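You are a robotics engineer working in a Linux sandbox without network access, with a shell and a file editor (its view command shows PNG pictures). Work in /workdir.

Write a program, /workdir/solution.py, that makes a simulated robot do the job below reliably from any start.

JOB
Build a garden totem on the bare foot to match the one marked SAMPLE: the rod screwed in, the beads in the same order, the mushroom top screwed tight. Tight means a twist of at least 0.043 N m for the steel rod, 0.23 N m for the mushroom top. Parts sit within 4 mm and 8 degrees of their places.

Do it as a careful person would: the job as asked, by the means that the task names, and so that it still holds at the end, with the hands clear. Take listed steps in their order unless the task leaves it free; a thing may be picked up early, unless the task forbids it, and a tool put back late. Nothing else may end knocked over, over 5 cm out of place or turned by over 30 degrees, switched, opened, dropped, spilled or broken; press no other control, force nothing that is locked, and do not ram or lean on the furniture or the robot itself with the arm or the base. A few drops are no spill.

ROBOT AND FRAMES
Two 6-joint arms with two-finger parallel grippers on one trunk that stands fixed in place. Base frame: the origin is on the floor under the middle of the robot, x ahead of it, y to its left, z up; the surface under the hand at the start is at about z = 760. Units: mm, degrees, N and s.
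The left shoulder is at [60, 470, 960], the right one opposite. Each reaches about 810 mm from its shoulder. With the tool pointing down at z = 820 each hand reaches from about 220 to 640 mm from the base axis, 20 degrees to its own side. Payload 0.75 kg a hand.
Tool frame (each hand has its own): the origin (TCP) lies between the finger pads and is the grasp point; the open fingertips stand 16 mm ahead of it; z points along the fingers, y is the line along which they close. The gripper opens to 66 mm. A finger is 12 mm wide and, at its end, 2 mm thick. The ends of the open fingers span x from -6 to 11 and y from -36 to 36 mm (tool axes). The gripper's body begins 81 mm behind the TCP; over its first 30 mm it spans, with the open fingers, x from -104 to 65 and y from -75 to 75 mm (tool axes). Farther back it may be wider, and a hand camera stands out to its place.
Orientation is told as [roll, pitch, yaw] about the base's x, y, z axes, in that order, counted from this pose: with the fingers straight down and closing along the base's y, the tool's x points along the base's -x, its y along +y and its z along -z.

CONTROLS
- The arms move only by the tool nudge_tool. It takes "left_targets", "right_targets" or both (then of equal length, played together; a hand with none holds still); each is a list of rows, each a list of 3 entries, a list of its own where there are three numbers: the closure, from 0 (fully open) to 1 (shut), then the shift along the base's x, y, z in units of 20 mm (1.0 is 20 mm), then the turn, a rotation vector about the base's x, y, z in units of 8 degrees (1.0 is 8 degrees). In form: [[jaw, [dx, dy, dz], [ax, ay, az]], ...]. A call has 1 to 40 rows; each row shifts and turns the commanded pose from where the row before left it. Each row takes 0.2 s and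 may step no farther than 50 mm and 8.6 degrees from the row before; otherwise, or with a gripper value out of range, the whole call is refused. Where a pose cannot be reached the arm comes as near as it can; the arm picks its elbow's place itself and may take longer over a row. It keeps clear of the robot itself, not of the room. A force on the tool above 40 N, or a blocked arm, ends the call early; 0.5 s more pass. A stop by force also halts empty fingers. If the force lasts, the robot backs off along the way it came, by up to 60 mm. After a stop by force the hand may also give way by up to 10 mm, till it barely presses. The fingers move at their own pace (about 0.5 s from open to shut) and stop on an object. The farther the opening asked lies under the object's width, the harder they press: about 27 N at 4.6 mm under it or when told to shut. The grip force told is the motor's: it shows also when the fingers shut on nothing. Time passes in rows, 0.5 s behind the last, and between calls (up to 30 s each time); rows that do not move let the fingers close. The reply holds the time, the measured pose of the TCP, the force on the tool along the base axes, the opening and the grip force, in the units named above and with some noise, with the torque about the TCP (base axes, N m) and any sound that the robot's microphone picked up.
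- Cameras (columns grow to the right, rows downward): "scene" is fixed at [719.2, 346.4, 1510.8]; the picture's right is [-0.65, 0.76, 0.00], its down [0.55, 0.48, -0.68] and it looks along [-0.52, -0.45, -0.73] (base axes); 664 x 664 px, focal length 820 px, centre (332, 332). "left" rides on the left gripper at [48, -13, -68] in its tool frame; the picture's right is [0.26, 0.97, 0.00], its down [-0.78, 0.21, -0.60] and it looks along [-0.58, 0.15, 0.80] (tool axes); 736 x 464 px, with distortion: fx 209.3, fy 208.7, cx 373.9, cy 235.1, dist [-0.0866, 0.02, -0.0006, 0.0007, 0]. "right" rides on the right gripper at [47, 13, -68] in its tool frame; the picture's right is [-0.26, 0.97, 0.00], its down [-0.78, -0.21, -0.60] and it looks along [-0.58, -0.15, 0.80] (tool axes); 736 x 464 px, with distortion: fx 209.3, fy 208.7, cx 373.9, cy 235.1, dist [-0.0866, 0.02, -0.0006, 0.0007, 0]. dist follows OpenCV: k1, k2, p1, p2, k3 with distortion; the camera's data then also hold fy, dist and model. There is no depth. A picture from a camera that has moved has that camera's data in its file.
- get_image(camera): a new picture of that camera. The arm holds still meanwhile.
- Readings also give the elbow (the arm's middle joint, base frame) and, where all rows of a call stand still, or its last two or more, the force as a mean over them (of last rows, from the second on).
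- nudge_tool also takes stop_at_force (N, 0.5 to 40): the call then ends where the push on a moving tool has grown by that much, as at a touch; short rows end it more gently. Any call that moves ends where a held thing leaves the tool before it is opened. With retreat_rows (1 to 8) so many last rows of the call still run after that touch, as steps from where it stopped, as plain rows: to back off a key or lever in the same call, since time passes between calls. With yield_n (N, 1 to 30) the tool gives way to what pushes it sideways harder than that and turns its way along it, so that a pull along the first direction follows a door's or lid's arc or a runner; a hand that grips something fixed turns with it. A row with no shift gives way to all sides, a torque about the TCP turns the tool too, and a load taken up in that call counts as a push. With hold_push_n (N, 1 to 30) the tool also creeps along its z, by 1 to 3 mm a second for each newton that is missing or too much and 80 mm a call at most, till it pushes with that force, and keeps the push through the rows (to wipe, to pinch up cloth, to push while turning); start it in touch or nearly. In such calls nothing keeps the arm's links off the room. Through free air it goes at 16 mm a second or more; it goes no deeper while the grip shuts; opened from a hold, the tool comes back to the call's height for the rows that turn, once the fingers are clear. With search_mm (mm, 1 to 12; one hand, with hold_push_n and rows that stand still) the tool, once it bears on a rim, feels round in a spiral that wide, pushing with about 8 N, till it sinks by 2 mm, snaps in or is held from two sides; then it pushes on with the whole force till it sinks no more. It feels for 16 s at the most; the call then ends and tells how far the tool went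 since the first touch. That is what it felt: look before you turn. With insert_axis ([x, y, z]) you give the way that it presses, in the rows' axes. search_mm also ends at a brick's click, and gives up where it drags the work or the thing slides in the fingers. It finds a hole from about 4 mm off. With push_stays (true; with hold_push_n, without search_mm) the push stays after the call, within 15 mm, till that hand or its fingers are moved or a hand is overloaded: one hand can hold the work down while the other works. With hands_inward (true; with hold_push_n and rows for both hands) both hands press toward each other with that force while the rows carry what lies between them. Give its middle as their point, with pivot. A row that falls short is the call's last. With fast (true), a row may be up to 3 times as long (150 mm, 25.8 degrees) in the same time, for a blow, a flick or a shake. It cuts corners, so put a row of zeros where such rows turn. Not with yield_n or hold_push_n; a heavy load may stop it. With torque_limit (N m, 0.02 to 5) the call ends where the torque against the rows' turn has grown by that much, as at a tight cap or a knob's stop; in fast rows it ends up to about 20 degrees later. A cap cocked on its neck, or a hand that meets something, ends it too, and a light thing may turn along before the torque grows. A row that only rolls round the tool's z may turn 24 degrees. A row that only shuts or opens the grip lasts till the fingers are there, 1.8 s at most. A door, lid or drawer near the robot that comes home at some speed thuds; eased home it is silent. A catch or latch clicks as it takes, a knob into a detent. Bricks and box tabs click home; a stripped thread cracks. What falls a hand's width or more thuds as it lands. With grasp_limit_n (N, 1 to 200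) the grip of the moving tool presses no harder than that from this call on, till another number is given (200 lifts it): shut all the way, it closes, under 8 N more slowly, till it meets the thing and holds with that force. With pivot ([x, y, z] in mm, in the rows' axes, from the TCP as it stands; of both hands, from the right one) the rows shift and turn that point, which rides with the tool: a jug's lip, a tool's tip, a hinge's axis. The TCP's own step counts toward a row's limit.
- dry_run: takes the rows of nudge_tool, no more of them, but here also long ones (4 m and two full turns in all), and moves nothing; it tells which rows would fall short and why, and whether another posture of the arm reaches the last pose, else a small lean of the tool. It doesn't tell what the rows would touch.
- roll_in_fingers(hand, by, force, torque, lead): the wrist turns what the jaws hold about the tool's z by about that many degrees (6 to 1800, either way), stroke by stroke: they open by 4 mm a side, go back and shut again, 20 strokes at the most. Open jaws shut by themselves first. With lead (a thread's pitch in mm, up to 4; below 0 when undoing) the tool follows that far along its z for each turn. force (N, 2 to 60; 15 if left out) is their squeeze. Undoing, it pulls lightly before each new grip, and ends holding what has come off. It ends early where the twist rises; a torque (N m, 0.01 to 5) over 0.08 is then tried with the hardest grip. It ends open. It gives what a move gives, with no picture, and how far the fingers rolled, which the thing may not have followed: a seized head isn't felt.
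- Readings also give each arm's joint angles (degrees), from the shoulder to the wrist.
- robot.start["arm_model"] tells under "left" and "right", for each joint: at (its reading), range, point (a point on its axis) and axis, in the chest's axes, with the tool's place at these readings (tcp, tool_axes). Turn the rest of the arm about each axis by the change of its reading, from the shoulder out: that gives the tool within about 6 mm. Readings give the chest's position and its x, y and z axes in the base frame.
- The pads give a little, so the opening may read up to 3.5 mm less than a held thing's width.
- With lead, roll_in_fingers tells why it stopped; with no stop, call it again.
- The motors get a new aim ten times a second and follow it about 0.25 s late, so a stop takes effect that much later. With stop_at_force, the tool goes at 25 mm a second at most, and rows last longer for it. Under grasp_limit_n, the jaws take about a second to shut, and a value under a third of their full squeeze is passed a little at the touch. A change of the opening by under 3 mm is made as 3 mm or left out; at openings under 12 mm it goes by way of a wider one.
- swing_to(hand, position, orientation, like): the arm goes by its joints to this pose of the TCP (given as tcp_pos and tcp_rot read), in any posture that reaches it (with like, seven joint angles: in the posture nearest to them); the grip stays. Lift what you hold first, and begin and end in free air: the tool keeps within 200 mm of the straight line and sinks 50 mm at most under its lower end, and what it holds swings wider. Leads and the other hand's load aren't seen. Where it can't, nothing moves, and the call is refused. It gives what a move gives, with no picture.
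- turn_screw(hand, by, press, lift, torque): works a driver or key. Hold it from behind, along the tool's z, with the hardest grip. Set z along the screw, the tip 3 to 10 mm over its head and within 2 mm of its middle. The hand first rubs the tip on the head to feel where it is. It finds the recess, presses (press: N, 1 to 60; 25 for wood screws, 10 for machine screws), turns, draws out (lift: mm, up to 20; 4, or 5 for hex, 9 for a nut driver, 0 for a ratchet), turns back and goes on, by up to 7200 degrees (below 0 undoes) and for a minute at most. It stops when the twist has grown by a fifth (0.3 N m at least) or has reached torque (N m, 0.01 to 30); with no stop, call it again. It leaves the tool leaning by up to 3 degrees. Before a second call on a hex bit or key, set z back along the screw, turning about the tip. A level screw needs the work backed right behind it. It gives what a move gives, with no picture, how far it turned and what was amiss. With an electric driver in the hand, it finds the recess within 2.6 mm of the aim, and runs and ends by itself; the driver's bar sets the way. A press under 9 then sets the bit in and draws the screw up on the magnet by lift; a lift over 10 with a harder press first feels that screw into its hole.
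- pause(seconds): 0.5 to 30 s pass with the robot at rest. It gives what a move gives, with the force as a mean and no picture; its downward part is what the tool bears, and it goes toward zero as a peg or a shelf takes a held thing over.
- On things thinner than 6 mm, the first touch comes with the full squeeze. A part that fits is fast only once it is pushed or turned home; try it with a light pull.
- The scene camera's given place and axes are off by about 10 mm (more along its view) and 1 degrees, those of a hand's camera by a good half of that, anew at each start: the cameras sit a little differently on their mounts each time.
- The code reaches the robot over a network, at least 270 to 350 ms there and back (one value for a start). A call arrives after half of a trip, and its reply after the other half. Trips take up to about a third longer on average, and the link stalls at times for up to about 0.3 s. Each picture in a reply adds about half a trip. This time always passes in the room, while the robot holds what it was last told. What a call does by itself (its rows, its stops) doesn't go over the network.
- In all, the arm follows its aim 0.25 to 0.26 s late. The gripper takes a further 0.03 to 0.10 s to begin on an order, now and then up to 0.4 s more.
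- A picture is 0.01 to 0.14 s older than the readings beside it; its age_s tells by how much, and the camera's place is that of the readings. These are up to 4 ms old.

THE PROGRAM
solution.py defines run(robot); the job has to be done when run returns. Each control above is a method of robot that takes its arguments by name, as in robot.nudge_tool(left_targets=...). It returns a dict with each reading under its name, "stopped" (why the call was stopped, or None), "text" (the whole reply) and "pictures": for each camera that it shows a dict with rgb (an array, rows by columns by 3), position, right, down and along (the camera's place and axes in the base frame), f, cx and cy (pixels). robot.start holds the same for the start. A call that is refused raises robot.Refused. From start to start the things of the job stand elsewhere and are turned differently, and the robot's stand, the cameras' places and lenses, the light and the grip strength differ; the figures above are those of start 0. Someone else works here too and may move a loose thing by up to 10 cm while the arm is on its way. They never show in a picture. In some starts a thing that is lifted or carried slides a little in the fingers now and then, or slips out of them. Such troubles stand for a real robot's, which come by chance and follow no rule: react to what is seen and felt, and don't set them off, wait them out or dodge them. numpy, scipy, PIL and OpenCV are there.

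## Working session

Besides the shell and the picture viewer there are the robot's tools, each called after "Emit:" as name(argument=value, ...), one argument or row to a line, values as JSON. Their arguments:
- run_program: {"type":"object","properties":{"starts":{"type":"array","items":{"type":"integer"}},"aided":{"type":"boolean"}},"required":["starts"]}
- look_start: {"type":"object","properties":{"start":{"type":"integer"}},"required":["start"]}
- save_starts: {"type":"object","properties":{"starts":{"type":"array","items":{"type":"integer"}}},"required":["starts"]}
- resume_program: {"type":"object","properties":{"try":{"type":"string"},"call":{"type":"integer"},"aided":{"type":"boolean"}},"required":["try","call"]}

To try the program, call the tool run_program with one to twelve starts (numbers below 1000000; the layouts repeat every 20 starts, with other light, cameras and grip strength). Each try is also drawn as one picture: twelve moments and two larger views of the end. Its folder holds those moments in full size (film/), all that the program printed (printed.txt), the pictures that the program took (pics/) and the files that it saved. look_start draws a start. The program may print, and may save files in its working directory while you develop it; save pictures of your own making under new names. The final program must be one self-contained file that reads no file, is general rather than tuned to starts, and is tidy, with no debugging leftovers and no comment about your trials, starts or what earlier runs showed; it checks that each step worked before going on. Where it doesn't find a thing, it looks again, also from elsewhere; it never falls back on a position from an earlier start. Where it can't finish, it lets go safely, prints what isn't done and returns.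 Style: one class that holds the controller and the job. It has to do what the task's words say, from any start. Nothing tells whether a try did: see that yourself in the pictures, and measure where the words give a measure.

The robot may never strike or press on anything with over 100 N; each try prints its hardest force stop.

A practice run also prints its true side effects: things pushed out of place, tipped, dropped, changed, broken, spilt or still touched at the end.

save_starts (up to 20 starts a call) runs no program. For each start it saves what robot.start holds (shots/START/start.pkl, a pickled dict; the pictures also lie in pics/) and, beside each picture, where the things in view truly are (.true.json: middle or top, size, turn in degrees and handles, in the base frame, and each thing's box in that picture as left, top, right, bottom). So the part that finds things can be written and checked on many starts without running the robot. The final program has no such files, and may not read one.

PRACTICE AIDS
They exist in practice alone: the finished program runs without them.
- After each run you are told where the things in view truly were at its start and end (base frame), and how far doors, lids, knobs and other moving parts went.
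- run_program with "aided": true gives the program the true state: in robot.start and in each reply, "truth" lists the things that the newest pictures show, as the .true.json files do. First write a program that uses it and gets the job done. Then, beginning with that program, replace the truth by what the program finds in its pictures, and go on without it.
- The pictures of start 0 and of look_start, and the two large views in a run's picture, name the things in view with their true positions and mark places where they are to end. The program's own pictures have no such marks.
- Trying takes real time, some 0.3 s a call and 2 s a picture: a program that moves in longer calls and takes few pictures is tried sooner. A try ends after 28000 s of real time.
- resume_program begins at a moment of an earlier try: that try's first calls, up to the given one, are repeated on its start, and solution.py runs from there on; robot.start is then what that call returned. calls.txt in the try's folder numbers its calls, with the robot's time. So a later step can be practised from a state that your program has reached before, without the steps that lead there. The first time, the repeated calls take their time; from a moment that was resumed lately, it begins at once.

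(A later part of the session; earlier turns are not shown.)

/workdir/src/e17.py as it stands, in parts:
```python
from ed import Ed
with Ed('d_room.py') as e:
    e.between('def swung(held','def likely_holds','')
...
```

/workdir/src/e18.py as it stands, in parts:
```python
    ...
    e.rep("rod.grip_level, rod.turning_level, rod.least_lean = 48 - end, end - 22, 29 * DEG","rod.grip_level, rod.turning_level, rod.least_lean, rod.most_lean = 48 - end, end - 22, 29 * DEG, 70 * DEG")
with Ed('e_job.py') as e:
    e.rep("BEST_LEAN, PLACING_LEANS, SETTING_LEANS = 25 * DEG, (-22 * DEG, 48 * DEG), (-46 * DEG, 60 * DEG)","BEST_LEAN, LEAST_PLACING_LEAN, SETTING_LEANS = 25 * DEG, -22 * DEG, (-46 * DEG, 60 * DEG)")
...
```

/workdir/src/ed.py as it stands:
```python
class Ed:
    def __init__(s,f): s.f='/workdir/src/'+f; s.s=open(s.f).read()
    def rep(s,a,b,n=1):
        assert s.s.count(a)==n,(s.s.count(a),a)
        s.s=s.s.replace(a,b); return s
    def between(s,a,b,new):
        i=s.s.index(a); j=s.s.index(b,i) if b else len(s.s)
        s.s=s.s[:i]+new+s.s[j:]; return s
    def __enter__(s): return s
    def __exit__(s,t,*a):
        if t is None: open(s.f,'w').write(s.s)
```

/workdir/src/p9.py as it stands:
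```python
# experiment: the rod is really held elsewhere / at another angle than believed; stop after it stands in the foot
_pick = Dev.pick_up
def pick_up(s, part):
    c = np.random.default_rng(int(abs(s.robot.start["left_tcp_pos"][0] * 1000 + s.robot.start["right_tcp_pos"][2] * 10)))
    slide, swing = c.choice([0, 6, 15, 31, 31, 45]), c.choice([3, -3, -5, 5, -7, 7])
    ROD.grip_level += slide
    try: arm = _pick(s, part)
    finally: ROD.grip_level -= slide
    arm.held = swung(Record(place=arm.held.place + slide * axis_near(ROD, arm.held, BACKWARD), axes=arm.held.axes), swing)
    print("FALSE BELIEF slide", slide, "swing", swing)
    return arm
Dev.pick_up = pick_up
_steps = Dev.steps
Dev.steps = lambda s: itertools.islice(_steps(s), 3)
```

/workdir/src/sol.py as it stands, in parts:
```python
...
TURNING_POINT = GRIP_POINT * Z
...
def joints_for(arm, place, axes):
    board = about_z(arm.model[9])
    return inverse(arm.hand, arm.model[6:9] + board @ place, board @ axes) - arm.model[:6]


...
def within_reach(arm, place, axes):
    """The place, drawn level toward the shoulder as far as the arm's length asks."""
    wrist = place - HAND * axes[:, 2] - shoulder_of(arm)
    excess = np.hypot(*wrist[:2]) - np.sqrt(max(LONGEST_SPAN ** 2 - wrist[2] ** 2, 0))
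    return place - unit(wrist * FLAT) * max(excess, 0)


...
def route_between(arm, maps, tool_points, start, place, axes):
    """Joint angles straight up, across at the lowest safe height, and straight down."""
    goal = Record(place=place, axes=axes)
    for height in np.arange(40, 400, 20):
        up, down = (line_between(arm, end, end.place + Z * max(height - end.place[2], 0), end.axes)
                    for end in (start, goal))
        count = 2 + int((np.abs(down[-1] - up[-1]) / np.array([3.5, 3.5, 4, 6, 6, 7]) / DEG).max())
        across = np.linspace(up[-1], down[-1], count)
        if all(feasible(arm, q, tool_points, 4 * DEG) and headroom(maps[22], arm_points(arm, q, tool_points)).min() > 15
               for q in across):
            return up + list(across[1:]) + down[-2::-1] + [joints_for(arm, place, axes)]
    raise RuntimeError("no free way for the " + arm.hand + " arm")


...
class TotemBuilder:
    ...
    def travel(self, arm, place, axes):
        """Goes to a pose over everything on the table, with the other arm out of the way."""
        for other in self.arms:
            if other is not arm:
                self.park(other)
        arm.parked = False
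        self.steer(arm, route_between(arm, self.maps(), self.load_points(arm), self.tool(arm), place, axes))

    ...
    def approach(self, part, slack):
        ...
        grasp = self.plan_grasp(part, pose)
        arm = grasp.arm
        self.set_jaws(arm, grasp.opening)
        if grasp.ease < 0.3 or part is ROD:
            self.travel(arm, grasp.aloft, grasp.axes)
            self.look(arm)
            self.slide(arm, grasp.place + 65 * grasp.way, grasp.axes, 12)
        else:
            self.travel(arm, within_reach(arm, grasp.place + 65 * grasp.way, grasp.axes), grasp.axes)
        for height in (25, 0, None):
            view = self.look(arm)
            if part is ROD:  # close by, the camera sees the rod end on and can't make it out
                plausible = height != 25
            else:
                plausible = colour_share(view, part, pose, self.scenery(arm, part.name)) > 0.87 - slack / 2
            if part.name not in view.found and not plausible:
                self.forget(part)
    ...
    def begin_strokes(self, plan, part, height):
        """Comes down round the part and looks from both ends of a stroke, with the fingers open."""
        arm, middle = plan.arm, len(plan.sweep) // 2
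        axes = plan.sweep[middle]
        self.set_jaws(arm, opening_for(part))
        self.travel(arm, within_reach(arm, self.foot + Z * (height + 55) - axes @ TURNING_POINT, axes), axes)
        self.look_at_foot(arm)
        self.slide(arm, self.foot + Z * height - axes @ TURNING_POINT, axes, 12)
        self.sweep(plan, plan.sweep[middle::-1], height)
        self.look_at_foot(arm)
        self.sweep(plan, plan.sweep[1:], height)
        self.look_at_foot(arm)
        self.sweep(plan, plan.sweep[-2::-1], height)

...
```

```bash
cd /workdir; cat runs/045_start347/log.txt | cut -c1-330 | sed -n 8,120p
```

```text
   9    19   grasp steel rod left pose pose([-10. -85.  72.] z[0.0, 0.0, 1.0]) true [-10. -85.  72.] t0 y-90 q [-47.8  55.   45.8  -1.3  47.5   3.1] lean 32 lack 0.0 ease 1.0
  12    24   look left q0.54 at [-60.1 -25.9 202.8] dq [-0.   0.   0.2 -0.2 -0.4 -0.2] foot [-0.1  0. ] cpu 0.2 | st [0. 0. 0.] t0/0 q1.00
  14    27   look left q0.54 at [ -9.4 -83.  151.5] dq [-0.  -0.1  0.2 -0.2 -0.3 -0.2] foot [-0.2 -0.1] cpu 0.2 | st [0. 0. 0.] t0/0 q1.00
  16    30   look left q0.52 at [ -9.9 -83.4 111.1] dq [ 0.  -0.1  0.2 -0.2 -0.2 -0.3] foot [-0.3  0.1] cpu 0.2 | st [0. 0. 0.] t0/0 q1.00
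  18    32   look left q0.48 at [-10.2 -83.3  85.6] dq [ 0.  -0.1  0.2 -0.1 -0.1 -0.3] foot [-0.1  0.3] cpu 0.2 | st [0. 0. 0.] t0/0 q1.00
  19    34   approach steel rod 0.20 -> pose([-11.3 -83.5  86. ] z[0.34, -0.41, -0.85]) | true [-10. -85.  72.] t0 y-90
  21    38   pick_up steel rod -> left | true [-13. -81. 139.] t0 y-96
  21    38 PRINT FALSE BELIEF slide 31 swing 5
  23    42   look left q0.52 at [ -1.3   2.8 171.8] dq [-0.  -0.1  0.2 -0.1 -0.1 -0.3] foot [-0.1  0. ] cpu 0.1 | 
  23    42      held steel rod est [  0.4   1.2 190.1] t0 true [  4.  -2. 116.] t6 y-88 foot [ 0.  0. 15.] t0 y-90 w 6.6
  31    52      sink 0.5/-5 0.7/3 0.8/2 0.4/2 0.7/3 3.8/6 8.0/8 12.0/10
  32    52   look left q0.51 at [  9.7   8.  157.7] dq [-0.  -0.1  0.2 -0.1 -0.1 -0.3] foot [0. 0.] cpu 0.1 | 
  32    52      held steel rod est [ 11.    6.7 176.1] t1 true [ 15.   4. 102.] t5 y-87 foot [ 0.  0. 15.] t0 y-90 w 6.6
  33    52   look left q0.53 at [  9.8   8.  157.8] dq [-0.  -0.1  0.1 -0.1 -0.1 -0.3] foot [0.1 0. ] cpu 0.1 | 
  33    52      held steel rod est [ 12.7   5.8 102.1] t1 true [ 15.   4. 102.] t5 y-87 foot [ 0.  0. 15.] t0 y-90 w 6.6
  34    55      length felt [45.7 -0.  58.3]
  35    55   look left q0.55 at [  9.6   8.7 165.5] dq [-0.  -0.1  0.1 -0.1 -0.1 -0.3] foot [0.1 0.1] cpu 0.1 | 
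  35    55      held steel rod est [ 11.4   7.4 109.7] t0 true [ 14.   5. 110.] t4 y-87 foot [ 0.  0. 15.] t0 y-90 w 6.6
  37    57   look left q0.52 at [ -2.4   0.7 160.7] dq [-0.  -0.1  0.1 -0.1 -0.1 -0.3] foot [-0.  0.] cpu 0.1 | 
  37    57      held steel rod est [ -0.7  -0.7 104.9] t0 true [  2.  -3. 105.] t4 y-87 foot [ 0.  0. 15.] t0 y-90 w 6.6
  43    64      sink -1.1/0 0.9/2 2.4/4 4.3/4 6.3/6
  44    64   look left q0.52 at [ -1.4   0.5 158.1] dq [-0.  -0.   0.1 -0.1 -0.1 -0.3] foot [ 0. -0.] cpu 0.1 | 
  44    64      held steel rod est [  0.6  -1.2 102.3] t0 true [  3.  -3. 102.] t4 y-87 foot [ 0.  0. 15.] t0 y-90 w 6.6
  44    64   touch got -0.3 end [ 0.9 -1.5 30.3] true [  3.  -3. 102.] t4 y-87 foot [ 0.  0. 15.] t0 y-90
  46    67   look left q0.54 at [ -1.7   1.8 176.4] dq [-0.  -0.   0.1 -0.2 -0.  -0.2] foot [ 0.1 -0.1] cpu 0.1 | 
  46    67      held steel rod est [ -0.1   0.7 120.6] t0 true [  2.  -2. 121.] t3 y-87 foot [ 0.  0. 15.] t0 y-90 w 6.6
  46    67      hold changed pose([32.7 -0.  45.3] z[-0.62, 0.0, -0.79]) -> pose([34.4 -0.  43.9] z[-0.65, 0.0, -0.76]) est [ -1.8   2.2 120.7]
  46    67 PRINT Trouble: the steel rod doesn't go in
  47    69   recover -> None 
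  49    71   look left q0.49 at [ -0.9   1.9 248.2] dq [-0.  -0.   0.  -0.3  0.  -0. ] foot [-0.  0.] cpu 0.1 | 
  49    71      held steel rod est [  0.7   0.4 192.5] t0 true [  5.  -4. 193.] t6 y-87 foot [ 0.  0. 15.] t0 y-90 w 6.6
  75   103      sink 0.5/1 3.1/3 1.7/3 4.2/0 4.8/2 1.2/2 3.1/0 0.1/1 1.0/3 2.9/1 0.7/2 1.4/3 0.8/3 0.8/3 1.4/4 1.1/2 0.5/2 1.2/3 0.7/3 1.2/2 2.1/3 1.3/3 0.6/3 -0.1/3 1.9/5 4.0/5
  76   103   look left q0.51 at [  6.8  10.6 157.6] dq [-0.  -0.   0.  -0.3 -0.  -0. ] foot [ 0.1 -0.1] cpu 0.1 | 
  76   103      held steel rod est [  8.9   8.8 101.9] t0 true [ 13.   5. 102.] t6 y-87 foot [ 0.  0. 15.] t0 y-90 w 6.6
  77   103   look left q0.51 at [  6.9  10.6 157.6] dq [-0.  -0.   0.  -0.3 -0.  -0. ] foot [ 0.1 -0.1] cpu 0.1 | 
  77   103      held steel rod est [  9.    8.8 102. ] t0 true [ 13.   5. 102.] t6 y-87 foot [ 0.  0. 15.] t0 y-90 w 6.6
  78   106      length felt [-0.1  0.  -0.1]
  79   106   look left q0.52 at [  7.2   9.8 166.2] dq [-0.  -0.  -0.  -0.3 -0.  -0. ] foot [ 0.2 -0. ] cpu 0.1 | 
  79   106      held steel rod est [  8.8   8.2 110.6] t0 true [ 13.   5. 111.] t6 y-87 foot [ 0.  0. 15.] t0 y-90 w 6.6
  81   108   look left q0.51 at [ -2.    0.4 162.8] dq [-0.  -0.  -0.  -0.3  0.   0. ] foot [ 0.1 -0.1] cpu 0.2 | 
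  81   108      held steel rod est [ -0.   -1.6 107.2] t0 true [  4.  -5. 107.] t6 y-87 foot [ 0.  0. 15.] t0 y-90 w 6.6
  91   120      sink -1.4/1 0.2/0 2.0/4 3.9/5 5.9/7
  92   120   look left q0.52 at [ -0.3   1.  157.6] dq [-0.  -0.   0.  -0.3  0.   0. ] foot [ 0.1 -0.1] cpu 0.1 | 
  92   120      held steel rod est [  2.3  -1.  102.1] t0 true [  6.  -4. 102.] t6 y-87 foot [ 0.  0. 15.] t0 y-90 w 6.6
  92   120   touch got -0.1 end [ 3.3 -1.4 30.1] true [  6.  -4. 102.] t6 y-87 foot [ 0.  0. 15.] t0 y-90
  94   123   look left q0.54 at [ -0.1   2.7 173.5] dq [-0.  -0.  -0.  -0.3  0.   0. ] foot [ 0.2 -0.1] cpu 0.1 | 
  94   123      held steel rod est [  1.9   1.3 117.9] t0 true [  5.  -2. 118.] t5 y-87 foot [ 0.  0. 15.] t0 y-90 w 6.6
  96   125   look left q0.52 at [ -0.9   2.7 162.4] dq [-0.  -0.  -0.  -0.3  0.1 -0. ] foot [ 0.1 -0.1] cpu 0.2 | 
  96   125      held steel rod est [  1.1   1.4 106.7] t0 true [  4.  -1. 107.] t4 y-87 foot [ 0.  0. 15.] t0 y-90 w 6.6
 106   138      sink -1.4/0 0.1/3 2.2/1 4.2/5 6.3/6
 107   138   look left q0.52 at [ -0.1   0.1 158. ] dq [-0.  -0.  -0.  -0.2  0.1 -0. ] foot [ 0.2 -0.2] cpu 0.1 | 
 107   138      held steel rod est [  2.4  -2.1 102.5] t0 true [  4.  -3. 102.] t3 y-87 foot [ 0.  0. 15.] t0 y-90 w 6.6
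 107   138   touch got -0.5 end [ 3.3 -2.7 30.5] true [  4.  -3. 102.] t3 y-87 foot [ 0.  0. 15.] t0 y-90
 109   140   look left q0.53 at [  0.4   0.5 175.8] dq [-0.  -0.  -0.  -0.3  0.1  0. ] foot [ 0.3 -0.2] cpu 0.1 | 
 109   140      held steel rod est [  1.3  -0.5 120.2] t1 true [  4.  -3. 120.] t2 y-87 foot [ 1.  0. 15.] t0 y-90 w 6.6
 111   142   look left q0.52 at [ -0.2   1.9 160.9] dq [-0.  -0.  -0.  -0.3  0.1  0. ] foot [ 0.3 -0.1] cpu 0.1 | 
 111   142      held steel rod est [  1.7   0.4 105.4] t0 true [  5.  -2. 105.] t4 y-87 foot [ 1.  0. 15.] t0 y-90 w 6.6
 119   152      sink -1.5/-2 0.5/-1 2.5/5 4.4/6 6.4/7
 120   152   look left q0.54 at [  0.1   1.1 158. ] dq [-0.  -0.  -0.  -0.3  0.1  0.1] foot [ 0.2 -0.1] cpu 0.1 | 
 120   152      held steel rod est [  2.8  -1.  102.5] t0 true [  5.  -3. 102.] t3 y-87 foot [ 1. -1. 15.] t0 y-90 w 6.6
 120   152   touch got -0.5 end [ 3.7 -1.5 30.5] true [  5.  -3. 102.] t3 y-87 foot [ 1. -1. 15.] t0 y-90
 122   154   look left q0.55 at [ -0.1   0.4 176.2] dq [-0.  -0.  -0.  -0.3  0.1  0.1] foot [ 0.3 -0.2] cpu 0.1 | 
 122   154      held steel rod est [  2.4  -1.6 120.6] t0 true [  4.  -3. 120.] t2 y-87 foot [ 1. -1. 15.] t0 y-90 w 6.6
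 122   154 PRINT Trouble: the steel rod doesn't go in
 123   156   recover -> None 
 125   158   look left q0.49 at [ -1.5   2.5 247.2] dq [-0.  -0.  -0.1 -0.5  0.1  0.2] foot [0. 0.] cpu 0.1 | 
 125   158      held steel rod est [  0.5   0.7 191.6] t0 true [  2.  -1. 191.] t2 y-87 foot [ 1. -1. 15.] t0 y-90 w 6.6
 151   191      sink -0.4/-2 -0.7/3 1.1/2 1.6/2 -0.7/2 2.6/1 0.4/2 -0.7/0 -0.5/0 -1.4/1 1.5/2 -1.2/0 0.4/2 -0.1/3 -0.2/2 -0.0/4 0.4/3 1.0/3 0.9/3 0.6/3 0.2/3 1.0/3 0.4/1 0.9/4 2.9/5 4.7/6
 152   191   look left q0.53 at [  7.7  10.  158.1] dq [-0.  -0.  -0.1 -0.4  0.1  0.2] foot [ 0.3 -0.2] cpu 0.1 | 
 152   191      held steel rod est [ 10.2   8.2 102.5] t0 true [ 11.   7. 102.] t1 y-87 foot [ 1. -1. 15.] t0 y-90 w 6.6
 153   191   look left q0.53 at [  7.7  10.  158.1] dq [-0.   0.  -0.1 -0.4  0.1  0.2] foot [ 0.3 -0.2] cpu 0.1 | 
 153   191      held steel rod est [ 10.2   8.1 102. ] t0 true [ 11.   7. 102.] t1 y-87 foot [ 1. -1. 15.] t0 y-90 w 6.6
 154   193      length felt [ 0.3 -0.   0.4]
 155   193   look left q0.55 at [  8.   10.1 166.8] dq [-0.   0.  -0.1 -0.4  0.1  0.2] foot [ 0.4 -0.3] cpu 0.1 | 
 155   193      held steel rod est [  9.8   8.6 110.7] t0 true [ 11.   8. 111.] t0 y-87 foot [ 1. -1. 15.] t0 y-90 w 6.6
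 157   195   look left q0.54 at [ -1.4   0.8 162.2] dq [-0.  -0.  -0.1 -0.4  0.1  0.2] foot [ 0.3 -0.3] cpu 0.1 | 
 157   195      held steel rod est [  0.7  -0.9 106.1] t0 true [  1.  -2. 107.] t1 y-87 foot [ 1. -1. 15.] t0 y-90 w 6.6
 167   208      sink -1.5/3 -1.3/0 -0.9/3 1.0/5 3.0/8
 168   208   look left q0.53 at [ -1.    0.7 155.2] dq [-0.  -0.  -0.  -0.4  0.1  0.2] foot [ 0.8 -0.6] cpu 0.1 | 
 168   208      held steel rod est [ 1.3 -1.1 99.1] t0 true [ 2. -1. 99.] t0 y-86 foot [ 1. -1. 15.] t0 y-90 w 6.6
 168   208      hold changed pose([34.7 -0.  44.2] z[-0.65, 0.0, -0.76]) -> pose([36.6 -0.  42.4] z[-0.69, 0.0, -0.72]) est [-0.7  0.7 99.2]
 168   208   touch got 2.7 end [-3.   3.2 27.3] true [ 2. -1. 99.] t0 y-86 foot [ 1. -1. 15.] t0 y-90
 170   213   let_go left 206.00 -> None 
 171   213   look left q0.54 at [ -2.    1.9 206.9] dq [-0.  -0.  -0.1 -0.4  0.1  0.2] foot [ 0.9 -0.5] cpu 0.2 | 
 171   213   height_on_totem view steel rod -> 5.17 | true [ 1. -1. 99.] t0 y-86
 171   213 == STEP withdraw
 172   218 END ('blue bead', '[-123. -115.   15.] t0 y-94') ('yellow bead', '[ 30. 105.   8.] t0 y-90') ('green bead', '[-109.   -4.   18.] t0 y-88') ('pink bead', '[ 25. 291.  -2.] t0 y26') ('purple bead', '[-126.  106.   13.] t0 y-176') ('mushroom top', '[-50.  96.  20.] t0 y-84') ('steel rod', '[ 1. -1. 99.] t0 y-86')
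```

```bash
cd /workdir; cat src/c_parts.py
```

```text
# The loose parts

def describe_part(name, colour, bodies, petals=0):
    """A part about its middle, z along its hole."""
    corners = np.concatenate(bodies)
    corners = corners[ConvexHull(corners).vertices]
    radius, _, half = corners.max(0)
    return Record(name=name, colour=colour, petals=petals, painted=corners, corners=corners,
                  radius=radius, height=2 * half, solids=[solid(body) for body in bodies],
                  bulk=lathe([(radius, -half), (radius, half)], 12), grip_level=0.0, turning_level=0.0,
                  least_lean=-np.pi, most_lean=48 * DEG, entry=ROD_TIP, hover=20.0, thread=0.0, steadiness=10.0)


def describe_bead(colour, profile, petals=0, petal_offset=0.0):
    """`profile` gives the upper half of the turned shape, or of each petal."""
    half = profile[-1][1]
    profile = profile + [(r, -z) for r, z in profile]
    bodies = [lathe(profile)]
    if petals:
        bodies = [lathe(profile, 16) + spot * petal_offset for spot in circle(petals)]
        bodies.append(lathe([(petal_offset, -half), (petal_offset, half)], 16))
    bead = describe_part(colour + " bead", colour, bodies, petals)
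    bead.solids += [solid(lathe([(BORE, z), (BORE, z * 1.001)], 24), "hole", 3 * COUNTERSINK)
                    for z in (half - COUNTERSINK, COUNTERSINK - half)]
    return bead


def describe_top(dome):
    top = describe_part("mushroom top", "red", [lathe(dome)])
    stem = lathe([(STEM, -dome[-1][1]), (STEM, dome[0][1])])
    top.corners = np.r_[top.corners, stem]
    top.solids.append(solid(stem, "label"))
    top.grip_level = top.turning_level = dome[1][1] - 1
    top.thread, top.steadiness = TOP_THREAD, 30.0
    return top


def describe_rod():
    end = ROD_LENGTH / 2
    rod = describe_part("steel rod", None, [lathe([(3.3, -end), (4, 0.7 - end), (4, end - 0.7), (3.3, end)], 16)])
    rod.grip_level, rod.turning_level, rod.least_lean, rod.most_lean = 48 - end, end - 22, 29 * DEG, 70 * DEG
    rod.entry, rod.hover, rod.thread = FOOT_HEIGHT, 90.0, ROD_THREAD
    return rod


def arc(width, height, level=0.0, steps=6):
    """A quarter of an ellipse, as a profile."""
    return [(width * np.cos(a), level + height * np.sin(a)) for a in np.linspace(0, np.pi / 2, steps + 1)]


SEEN, CLEARLY_SEEN = 0.2, 0.42  # shares of a part's outline
BORE, COUNTERSINK, STEM = 4.65, 1.3, 12.0
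BEADS = [describe_bead("blue", [(24.8, 11), (21, 15)]),
         describe_bead("yellow", [(8.1, 5), (6.5, 6.8), (2.6, 7.5)], 8, 19.3),
         describe_bead("green", [(r, min(z, 18)) for r, z in arc(20.6, 20.8, steps=10)[:9]]),
         describe_bead("pink", [(10.2, 5.6), (9, 7), (6, 7.5)], 6, 15.2),
         describe_bead("purple", [(17, 9), (12.6, 13)])]
TOP, ROD = describe_top([(24.9, -5.2)] + arc(24.9, 20.3, -0.8, 10)), describe_rod()
PARTS = {part.name: part for part in BEADS + [TOP, ROD]}
IN_HOLDER = upright_at(HOLDER + Z * ROD_LENGTH / 2)

# For each colour: its range of hues, the least chroma and brightness, and a looser test that holds in shade too.
COLOURS = {"blue": ((160, 220), 0.15, -1.5, (-4.5, -10, 0)), "yellow": ((17, 42), 0.35, -1.5, (0, 0, 7)),
           "green": ((55, 130), 0.2, -1.5, (0, 0, 8)), "pink": ((-82, -39), 0.12, -0.4, (0, 0, -12)),
           "purple": ((-138, -85), 0.17, -1.5, (0, 0, -13)), "red": ((-37, -17), 0.45, -1.5, (0, 0, -9))}


def sort_colours(view):
    """Adds to the view, for each colour, where it surely shows and where it may."""
    tones = tone(cv2.GaussianBlur(view.rgb, (0, 0), 0.8) / view.white)
    flat = tones[..., 1:] * [0.5 ** 0.5, (2 / 3) ** 0.5]
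    hue, chroma = heading(flat) / DEG, np.linalg.norm(flat, axis=-1)
    view.light = np.exp(tones[..., 0]).astype(np.float32)
    view.surely = {name: ((hue - low) % 360 < high - low) & (chroma > least) & (tones[..., 0] > darkest)
                   for name, ((low, high), least, darkest, _) in COLOURS.items()}
    free = ~np.any(list(view.surely.values()), 0)
    view.maybe = {name: view.surely[name] | (free & (tones @ tests[3] > 1)) for name, tests in COLOURS.items()}


def grown(mask, pixels):
    return cv2.distanceTransform((~mask).astype(np.uint8), cv2.DIST_L2, 3) <= pixels


def blobs_of(view, colour, allowed, count=8):
    """For the largest patches of a colour, the rays round what surely and what maybe belongs to them."""
    def tidy(mask):
        return cv2.morphologyEx((mask & allowed).astype(np.uint8), cv2.MORPH_OPEN, np.ones((3, 3))) > 0

    def rays_round(mask):
        return rays(view, cv2.convexHull(cv2.findNonZero(mask.astype(np.uint8)))[:, 0].astype(float))

    surely, maybe = tidy(view.surely[colour]), tidy(view.maybe[colour])
    labels = cv2.connectedComponents(grown(surely, 3).astype(np.uint8))[1] * surely
    areas = np.bincount(labels[surely], minlength=1)
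    return [(rays_round(labels == k), rays_round(maybe & grown(labels == k, 0.6 * areas[k] ** 0.5)))
            for k in np.argsort(-areas)[:count] if areas[k] > 50]


def middle_ray(ways):
    frame = tilt_to(unit(ways.mean(0)))
    return unit(frame @ ((ways @ frame).min(0) + (ways @ frame).max(0)))


def spread_of_axes(part, tilts):
    """Axes for a part tilted by each of these angles every way, and turned two ways if it has petals."""
    spins = (0, np.pi / part.petals) if part.petals else (0,)
    return np.array([tilt_to(np.sin(tilt) * way + np.cos(tilt) * Z) @ about_z(spin) for tilt in tilts
                     for way in circle(1 + int(np.sin(tilt) * (11 if part.petals else 20))) for spin in spins])


def match_blob(view, part, blob, guesses):
    """Moves each guessed pose till the part's outline spans the blob, sharpens the best few and picks one."""
    frame, sides = tilt_to(middle_ray(blob[0])), circle(24)
    extents = np.stack([(ways @ frame / (ways @ frame[:, 2:]) @ sides.T).max(0) for ways in blob])
    normals = (sides - extents[0][:, None] * Z) @ frame.T
    pixel = np.linalg.norm(guesses.place - view.eye, axis=1)[:, None, None] / view.focal[0]
    state, firmness = np.zeros_like(guesses.spread), guesses.spread ** -2
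    for blur in (8, 4, 2, 1.5, 1, 1):
        places, axes = guesses.place + state[:, :3], turn(state[:, 3:]) @ guesses.axes
        levers = part.painted @ axes.transpose(0, 2, 1)
        points = (levers + places[:, None] - view.eye) @ frame
        spans = sides @ (points / points[..., 2:]).transpose(0, 2, 1)
        levers = np.take_along_axis(levers, spans.argmax(2)[..., None], 1)
        misses = (extents - spans.max(2)[:, None]) * view.focal[0]
        weights = 1 / (blur ** 2 + misses ** 2)
        jacobian = np.concatenate([np.broadcast_to(normals, levers.shape), np.cross(levers, normals)], -1) / pixel
        across = jacobian.transpose(0, 2, 1)
        pull = across @ (weights * misses).sum(1)[..., None] - (firmness * state)[..., None]
        stiffness = across * weights.sum(1)[:, None] @ jacobian + firmness[:, None] * np.eye(6)
        state += np.linalg.solve(stiffness, pull)[..., 0]
    costs = (guesses.rarity + np.log1p(misses ** 2).sum((1, 2)) / 2 + 2 * np.log1p(firmness * state ** 2 / 2).sum(1)
             - (stem_merit(view, blob[0], places, axes) if part is TOP else hole_merit(view, part, places, axes)))
    guesses.state, fits = state, []
    while len(fits) < 5 and costs.min() < np.inf:
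        k = costs.argmin()
        fits.append((fit_part(view, part, subset(guesses, k)), costs[k]))
        costs[(axes[..., 2] @ axes[k, :, 2] > np.cos(15 * DEG)) & (np.linalg.norm(places - places[k], axis=1) < 5)
              & (guesses.rarity >= guesses.rarity[k])] = np.inf
    return max(fits, key=lambda fit: fit[0].quality - 0.006 * fit[1])[0]


def hole_merit(view, bead, places, axes):
    """For each pose of a bead, how clearly its hole shows where it should."""
    merit = np.zeros(len(places))
    for z in (COUNTERSINK - bead.height / 2, bead.height / 2 - COUNTERSINK):
        hole, ring = (pick_up_colours(view.light, project(view, places[:, None] + points @ axes.transpose(0, 2, 1)))
                      for points in (circle(8) * BORE * 0.5 + Z * z, circle(12) * BORE * 1.7 + Z * z))
        facing = np.sign(z) * (unit(view.eye - places - axes[..., 2] * z) * axes[..., 2]).sum(1)
        clarity = 1 - (hole.mean(1) + 0.1) / (np.median(ring, 1) + 0.1)
        merit += np.clip(facing * 4 - 0.6, 0, 1) * (np.clip(clarity * 2.5, 0, 1) - 0.3)
    return 15 * merit


def stem_merit(view, rim, places, axes):
    """For each pose of the top, how much of its stem covers what is pale, less what is red, within these rays."""
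    pixels = np.argwhere(covered_by(view, view.eye + 100 * rim))[:, ::-1]
    pixels = pixels[np.linspace(0, len(pixels) - 1, 150).astype(int)]
    light, red = (image[pixels[:, 1], pixels[:, 0]] for image in (view.light, view.surely[TOP.colour]))
    pale, ways = np.where(red, -1, light > 0.3), rays(view, pixels)
    return np.array([2 * pale[cast(TOP.solids, (view.eye - place) @ frame, ways @ frame)[0] == 1].sum()
                     for place, frame in zip(places, axes)])


def fit_part(view, part, guess):
    """Sharpens a matched pose by the part's edges; its quality is the share of them that shows."""
    def pose_for(x):
        return guess.place + x[:3], turn(x[3:]) @ guess.axes

    def pixels_for(x):
        return project(relative(view, *pose_for(x)), edges.points)

    paint = cv2.GaussianBlur(view.maybe[part.colour].astype(np.float32), (0, 0), 1.0)
    kinds = np.array([body.paint or "" for body in part.solids])
    state, gap = guess.state, np.clip(250 / np.linalg.norm(guess.place - view.eye), 1.5, 3)
    for reach, blurs in ((5, (2.5, 1.5, 1)), (3, (1, 0.7, 0.7))):
        edges = outline(part.solids, relative(view, *pose_for(state)), gap)
        edges = subset(edges, (edges.behind < 0) | (kinds[edges.owner] != ""))
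        if len(edges.points) < 10:
            return Record(place=guess.place, axes=guess.axes, quality=0.0)
        kind = kinds[edges.owner][:, None]
        sections, painted = cross_sections(view.rgb, edges, reach) / view.white, cross_sections(paint, edges, reach)
        darker = np.clip(slopes(sections.max(-1)) * 20, 0, 1)[:, 2:-2]
        trust = np.select([kind == "", kind == "hole"], [painted[:, :-8] * (1 - painted[:, 8:]), darker],
                          1 - painted[:, :-8])
        steps = best_steps(np.linalg.norm(slopes(sections), axis=-1), 0.08, trust)
        state, _, weights = fit_edges(edges, steps, pixels_for, state, np.diag(guess.spread ** 2), blurs)
    place, axes = pose_for(state)
    return Record(place=place, axes=axes, quality=weights.mean())


def resting_guesses(view, part, way, known):
    """Ways in which the part may lie on the board or the table, with its middle on this ray."""
    axes = spread_of_axes(part, np.arange(0, 181 if part is TOP else 91, 18) * DEG)
    heights = -(part.corners @ axes[:, 2].T).min(0)
    axes, levels = np.r_[axes, axes], np.repeat([0, -BOARD_THICKNESS], len(axes))
    places = view.eye + way * ((levels + np.tile(heights, 2) - view.eye[2]) / way[2])[:, None]
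    upright, at_edge = axes[:, 2, 2] > 0.999, over_board(places, part.radius) & ~over_board(places, -5)
    spread = np.where(upright[:, None], [30, 30, 0.7, 0.01, 0.01, 0.5], [30, 30, 3, 0.15, 0.15, 0.5])
    rarity = ~upright * (part.steadiness - 5 * at_edge + 30 * (part is TOP) * (axes[:, 2, 2] > 0.7))
    if known and part is TOP:
        rarity -= 15 * (axes[..., 2] @ known.axes[:, 2] > 0.97) * (np.linalg.norm(places - known.place, axis=1) < 12)
    guesses = Record(place=places, axes=axes, spread=spread, rarity=rarity)
    return subset(guesses, np.where(levels == 0, over_board(places, 10), ~over_board(places, -10)))


def find_resting(view, part, known):
    """The best fitting pose of a part that lies loose in view, or None."""
    found = []
    for blob in blobs_of(view, part.colour, ~covered_by(view, BOARD[SAMPLE_STACK].corners)):
        way = middle_ray(blob[0])
        distance = (10 - view.eye[2]) / min(way[2], -0.05)
        size = np.linalg.norm(blob[0] - way, axis=1).max() * distance / part.radius
        whole = in_picture(view, project(view, view.eye + 100 * blob[0])).all()
        if whole and 0.6 < size < 1.7 and over_board(view.eye + way * distance, 220):
            found.append(match_blob(view, part, blob, resting_guesses(view, part, way, known)))
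    return max(found, key=lambda fit: fit.quality, default=None)


def find_near(view, part, expected, play):
    """The pose of a part that should be about where it is expected, give or take its play."""
    axes = spread_of_axes(part, np.arange(0, 55, 18) * DEG)
    kept = axes[:, 2, 2] > 0.999
    guesses = Record(place=np.tile(expected.place, (len(axes), 1)), axes=expected.axes @ axes,
                     spread=np.where(kept[:, None], np.r_[play, 0.04, 0.04, 0.3], np.r_[2.5 * play, 0.15, 0.15, 0.3]),
                     rarity=~kept * 1.5 * part.steadiness, state=np.zeros((len(axes), 6)))
    best = fit_part(view, part, subset(guesses, 0))
    for blob in blobs_of(view, part.colour, grown(covered_by(view, posed(part.bulk, expected)), 25), 1):
        other = match_blob(view, part, blob, guesses)
        best = other if other.quality > best.quality + 0.05 else best
    return best


def colour_share(view, part, pose, scenery):
    """How much of what should show of a part, were it in this pose, has its colour."""
    corners = posed(part.painted, pose)
    unpainted = [solid(posed(body.corners, pose)) for body in part.solids if body.paint]
    pixels = np.argwhere(covered_by(view, corners))[::7, ::-1]
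    columns, rows = pixels[cast([solid(corners)] + unpainted + scenery, view.eye, rays(view, pixels))[0] == 0].T
    return view.maybe[part.colour][rows, columns].sum() / max(len(rows), 100)


def read_order(view, foot):
    """The beads on the foot at this place, from the bottom up; None if the view doesn't show them all."""
    front = (circle(48)[np.arange(-4, 5)] * 0.9 + np.linspace(-0.3, 0.4, 8)[:, None, None] * Z).reshape(-1, 3)
    front = front @ about_z(-heading(view.eye - foot))
    paints = {colour: mask.astype(np.float32) for colour, mask in view.surely.items()}

    def shares(order):
        tops = FOOT_HEIGHT + np.cumsum([bead.height for bead in order])
        bands = [foot + Z * (top - bead.height / 2) + front * (FLAT * bead.radius + Z * bead.height)
                 for bead, top in zip(order, tops)]
        return [pick_up_colours(paints[bead.colour], project(view, band)).mean() for bead, band in zip(order, bands)]

    order = max(itertools.permutations(BEADS), key=lambda order: sum(shares(order)))
    return list(order) if min(shares(order)) > 0.4 else None


def fit_rod(view, expected, play):
    """Fits the shiny rod by its edges; it may have shifted by its play and may lean a little."""
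    def pose_for(x):
        turned = turn(x[..., 3:])
        return expected.place * FLAT + x[..., :3] + turned @ (expected.place * Z), turned @ expected.axes

    def edges_for(x):
        place, axes = pose_for(x)
        hiding = [solid((corners - place) @ axes, edged=False) for corners in view.carried + ROD_SOCKETS]
        return outline(ROD.solids + hiding, relative(view, place, axes), 2.0)

    spread = np.r_[play, 0.02, 0.02, 0.001]
    edges, chance = edges_for(np.zeros(6)), np.random.default_rng(0)
    unseen = Record(place=expected.place, axes=expected.axes, quality=0.0)
    if len(edges.points) < 20:
        return unseen
    soft = cv2.GaussianBlur(view.rgb, (0, 0), 1.0) / view.white.astype(np.float32)
    weights = np.where(np.abs(edges.points[:, 2]) > ROD_LENGTH / 2 - 1, 2.0, 1.0)
    trials = chance.normal(size=(600, 6)) * spread
    for _ in range(5):
        places, axes = pose_for(trials)
        pixels = project(view, places[:, None] + edges.points @ axes.transpose(0, 2, 1))
        inner, outer = (pick_up_colours(soft, pixels + step * edges.normals) for step in (-1.5, 1.5))
        merit = (np.clip(np.linalg.norm(outer - inner, axis=-1) / 0.2, 0, 1) @ weights / weights.sum()
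                 - 0.005 * ((trials / spread) ** 2).sum(1))
        best = trials[np.argsort(-merit)[:20]]
        trials = np.r_[best, best[chance.integers(0, 10, 300)] + chance.normal(size=(300, 6)) * best.std(0) / 2]
    state, edges = best[0], edges_for(best[0])
    if len(edges.points) < 20:
        return unseen
    steps = best_steps(np.linalg.norm(slopes(cross_sections(view.rgb, edges, 3) / view.white), axis=-1), 0.12, 1)
    state, _, weights = fit_edges(edges, steps, lambda x: project(relative(view, *pose_for(x)), edges.points),
                                  state, np.diag(spread ** 2), (1, 0.7, 0.7))
    place, axes = pose_for(state)
    return Record(place=place, axes=axes, quality=weights.sum() / (len(weights) + 10))


def find_standing(view, part, expected, play):
    """The pose of a part that stands about where it is expected, or None."""
    pose = fit_rod(view, expected, play) if part is ROD else find_near(view, part, expected, play)
    return pose if pose.quality > (CLEARLY_SEEN if part is ROD else SEEN) else None


def find_loose(view, part, known):
    """The pose of a part that isn't on the totem yet, or None; less has to show where it is known to be."""
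    if part is ROD:
        return find_standing(view, ROD, IN_HOLDER, np.full(3, 0.5)) and IN_HOLDER
    pose = find_resting(view, part, known)
    shift = np.linalg.norm(pose.place - known.place) if pose and known else np.inf
    return pose if pose and pose.quality > CLEARLY_SEEN - np.interp(shift, (3, 9), (0.1, 0)) else None


def swung(held, shift):
    """The rod's hold, turned between the pads so that its lower end moves this far."""
    swing = about_y(shift / np.linalg.norm(lower_end(ROD, held) - GRIP_POINT))
    return Record(place=GRIP_POINT + swing @ (held.place - GRIP_POINT), axes=swing @ held.axes)


def thread_merit(view, held):
    """How clearly the held rod's threaded end shows in its place: it has stripes of light, the shaft has none."""
    axis, end = axis_near(ROD, held, BACKWARD), lower_end(ROD, held)
    across = unit(np.cross(axis, view.eye - end))
    front = 3.6 * circle(48)[np.arange(-6, 7)] @ [np.cross(across, axis), across, axis]
    light = pick_up_colours(view.light, project(view, end + front + np.arange(2.75, 15)[:, None, None] * axis))
    thread, shaft = np.split(np.diff(np.log(light)), [8])
    return np.abs(thread.mean(0)).mean() - thread.std(0).mean() / 2 - np.abs(shaft).mean()


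def find_held(view, part, held):
    """How a part sits in the fingers, for a view in the tool's frame; `held` unless it clearly sits otherwise."""
    if part is ROD:
        merit, shift = max((thread_merit(view, swung(held, shift)), shift) for shift in np.arange(-24, 24.1, 0.5))
        return swung(held, shift) if merit > 0.02 and abs(shift) > 2 else held
    seen = find_near(view, part, held, np.array([2, 1, 2.0]))
    shift = np.linalg.norm(lower_end(part, seen) - lower_end(part, held))
    tilt = tilt_between(axis_near(part, seen, held.axes[:, 2]), held.axes[:, 2])
    return seen if seen.quality > SEEN and (tilt > 6 * DEG or shift > 2.5) else held
```

```bash
cd /workdir/src; cat > e19.py <<'EOF'
from ed import Ed
with Ed('d_room.py') as e:
    e.rep("down[-2::-1] + [joints_for(arm, place, axes)]", "down[-2::-1] + [joints_for(arm, within_reach(arm, place, axes), axes)]")
with Ed('e_job.py') as e:
    e.rep("self.travel(arm, within_reach(arm, grasp.place + 65 * grasp.way, grasp.axes), grasp.axes)", "self.travel(arm, grasp.place + 65 * grasp.way, grasp.axes)")
    e.rep("self.travel(arm, within_reach(arm, self.foot + Z * (height + 55) - axes @ TURNING_POINT, axes), axes)", "self.travel(arm, self.foot + Z * (height + 55) - axes @ TURNING_POINT, axes)")
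EOF
python3 e19.py; python3 mk.py dev.py p9.py; grep -n "within_reach" sol.py; cat mk.py
```

```text
172:def within_reach(arm, place, axes):
998:    return [joints_for(arm, within_reach(arm, *pose), pose[1]) for pose in poses]
1011:            return up + list(across[1:]) + down[-2::-1] + [joints_for(arm, within_reach(arm, place, axes), axes)]
1413:                    grasp.aloft = within_reach(arm, grasp.place + 140 * (-axes[:, 2] if part is ROD else Z), axes)
import sys, glob
src=''.join(open(f).read() for f in sorted(glob.glob('/workdir/src/[a-z]_*.py')))
open('/workdir/src/sol.py','w').write(src)
if len(sys.argv)>1:
    extra=''.join(open('/workdir/src/'+f).read() for f in sys.argv[1:] if f!='final')
    open('/workdir/solution.py','w').write(src+extra)
```

Emit:
run_program(
  starts=[359,379,399,367],
  aided=true,
)

```text
start 359: the program ran to its end; ended at 96 s after 63 calls; force stops 0; side effects: none; picture: runs/046_start359/film.png
truly, at the start (base frame, mm): blue bead middle [614.0, -295.0, 782.0], turned -63.0 degrees; yellow bead middle [544.0, -25.0, 778.0], turned -71.0 degrees; green bead middle [528.0, -163.0, 788.0], turned -105.0 degrees; pink bead middle [333.0, 26.0, 768.0], turned -122.0 degrees; purple bead middle [443.0, -141.0, 773.0], turned -92.0 degrees; steel rod middle [672.0, -156.0, 842.0], turned -45.0 degrees; mushroom top middle [480.0, 77.0, 790.0], turned 172.0 degrees; totem board middle [598.0, -110.0, 780.0], turned -45.0 degrees; bare totem foot middle [619.0, -88.0, 785.0], turned -45.0 degrees; phone middle [619.0, 242.0, 765.0], turned -81.0 degrees; sample totem middle [772.0, -197.0, 866.0], turned -45.0 degrees
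truly, at the end (base frame, mm): blue bead middle [614.0, -295.0, 782.0], turned -63.0 degrees; yellow bead middle [544.0, -25.0, 778.0], turned -71.0 degrees; green bead middle [528.0, -163.0, 788.0], turned -105.0 degrees; pink bead middle [333.0, 26.0, 768.0], turned -122.0 degrees; purple bead middle [443.0, -141.0, 773.0], turned -92.0 degrees; steel rod middle [619.0, -88.0, 869.0], turned -38.0 degrees; mushroom top middle [480.0, 77.0, 790.0], turned 172.0 degrees
21 FALSE BELIEF slide 31 swing -7

start 379: the program ran to its end; ended at 110 s after 70 calls; force stops 0; side effects: none; picture: runs/046_start379/film.png
truly, at the start (base frame, mm): blue bead middle [614.0, -295.0, 782.0], turned -63.0 degrees; yellow bead middle [544.0, -25.0, 778.0], turned -71.0 degrees; green bead middle [528.0, -163.0, 788.0], turned -105.0 degrees; pink bead middle [333.0, 26.0, 768.0], turned -122.0 degrees; purple bead middle [443.0, -141.0, 773.0], turned -92.0 degrees; steel rod middle [672.0, -156.0, 842.0], turned -45.0 degrees; mushroom top middle [480.0, 77.0, 790.0], turned 172.0 degrees; totem board middle [598.0, -110.0, 780.0], turned -45.0 degrees; bare totem foot middle [619.0, -88.0, 785.0], turned -45.0 degrees; sample totem middle [772.0, -197.0, 866.0], turned -45.0 degrees
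truly, at the end (base frame, mm): blue bead middle [614.0, -295.0, 782.0], turned -63.0 degrees; yellow bead middle [545.0, -25.0, 778.0], turned -71.0 degrees; green bead middle [528.0, -163.0, 788.0], turned -105.0 degrees; pink bead middle [333.0, 26.0, 768.0], turned -122.0 degrees; purple bead middle [443.0, -141.0, 773.0], turned -92.0 degrees; steel rod middle [619.0, -88.0, 869.0], turned -39.0 degrees; mushroom top middle [480.0, 77.0, 790.0], turned 172.0 degrees
20 FALSE BELIEF slide 0 swing -5

start 399: the program ran to its end; ended at 108 s after 68 calls; force stops 0; side effects: none; picture: runs/046_start399/film.png
truly, at the start (base frame, mm): blue bead middle [614.0, -295.0, 782.0], turned -63.0 degrees; yellow bead middle [544.0, -25.0, 778.0], turned -71.0 degrees; green bead middle [528.0, -163.0, 788.0], turned -105.0 degrees; pink bead middle [333.0, 26.0, 768.0], turned -122.0 degrees; purple bead middle [443.0, -141.0, 773.0], turned -92.0 degrees; steel rod middle [672.0, -156.0, 842.0], turned -45.0 degrees; mushroom top middle [480.0, 77.0, 790.0], turned 172.0 degrees; bare totem foot middle [619.0, -88.0, 785.0], turned -45.0 degrees; totem board middle [598.0, -110.0, 780.0], turned -45.0 degrees; phone middle [619.0, 242.0, 765.0], turned -81.0 degrees
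truly, at the end (base frame, mm): blue bead middle [614.0, -295.0, 782.0], turned -63.0 degrees; yellow bead middle [545.0, -25.0, 778.0], turned -71.0 degrees; green bead middle [528.0, -163.0, 788.0], turned -105.0 degrees; pink bead middle [333.0, 26.0, 768.0], turned -122.0 degrees; purple bead middle [443.0, -141.0, 773.0], turned -92.0 degrees; steel rod middle [620.0, -88.0, 869.0], turned -37.0 degrees; mushroom top middle [480.0, 77.0, 790.0], turned 172.0 degrees
21 FALSE BELIEF slide 0 swing 3

start 367: the program ran to its end; ended at 96 s after 63 calls; force stops 0; side effects: none; picture: runs/046_start367/film.png
truly, at the start (base frame, mm): blue bead middle [402.0, -65.0, 785.0], turned -94.0 degrees; yellow bead middle [555.0, 155.0, 778.0], turned -90.0 degrees; green bead middle [416.0, 46.0, 788.0], turned -88.0 degrees; pink bead middle [550.0, 341.0, 768.0], turned 26.0 degrees; purple bead middle [399.0, 156.0, 783.0], turned -176.0 degrees; steel rod middle [515.0, -35.0, 842.0], turned -90.0 degrees; mushroom top middle [475.0, 146.0, 790.0], turned -84.0 degrees; sample totem middle [557.0, -135.0, 866.0], turned -90.0 degrees; totem board middle [495.0, 50.0, 780.0], turned -90.0 degrees; bare totem foot middle [525.0, 50.0, 785.0], turned -90.0 degrees
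truly, at the end (base frame, mm): blue bead middle [402.0, -65.0, 785.0], turned -94.0 degrees; yellow bead middle [555.0, 155.0, 778.0], turned -90.0 degrees; green bead middle [416.0, 46.0, 788.0], turned -88.0 degrees; pink bead middle [550.0, 341.0, 768.0], turned 26.0 degrees; purple bead middle [399.0, 156.0, 783.0], turned -176.0 degrees; steel rod middle [526.0, 49.0, 869.0], turned -87.0 degrees; mushroom top middle [475.0, 146.0, 790.0], turned -84.0 degrees
20 FALSE BELIEF slide 31 swing -3
```

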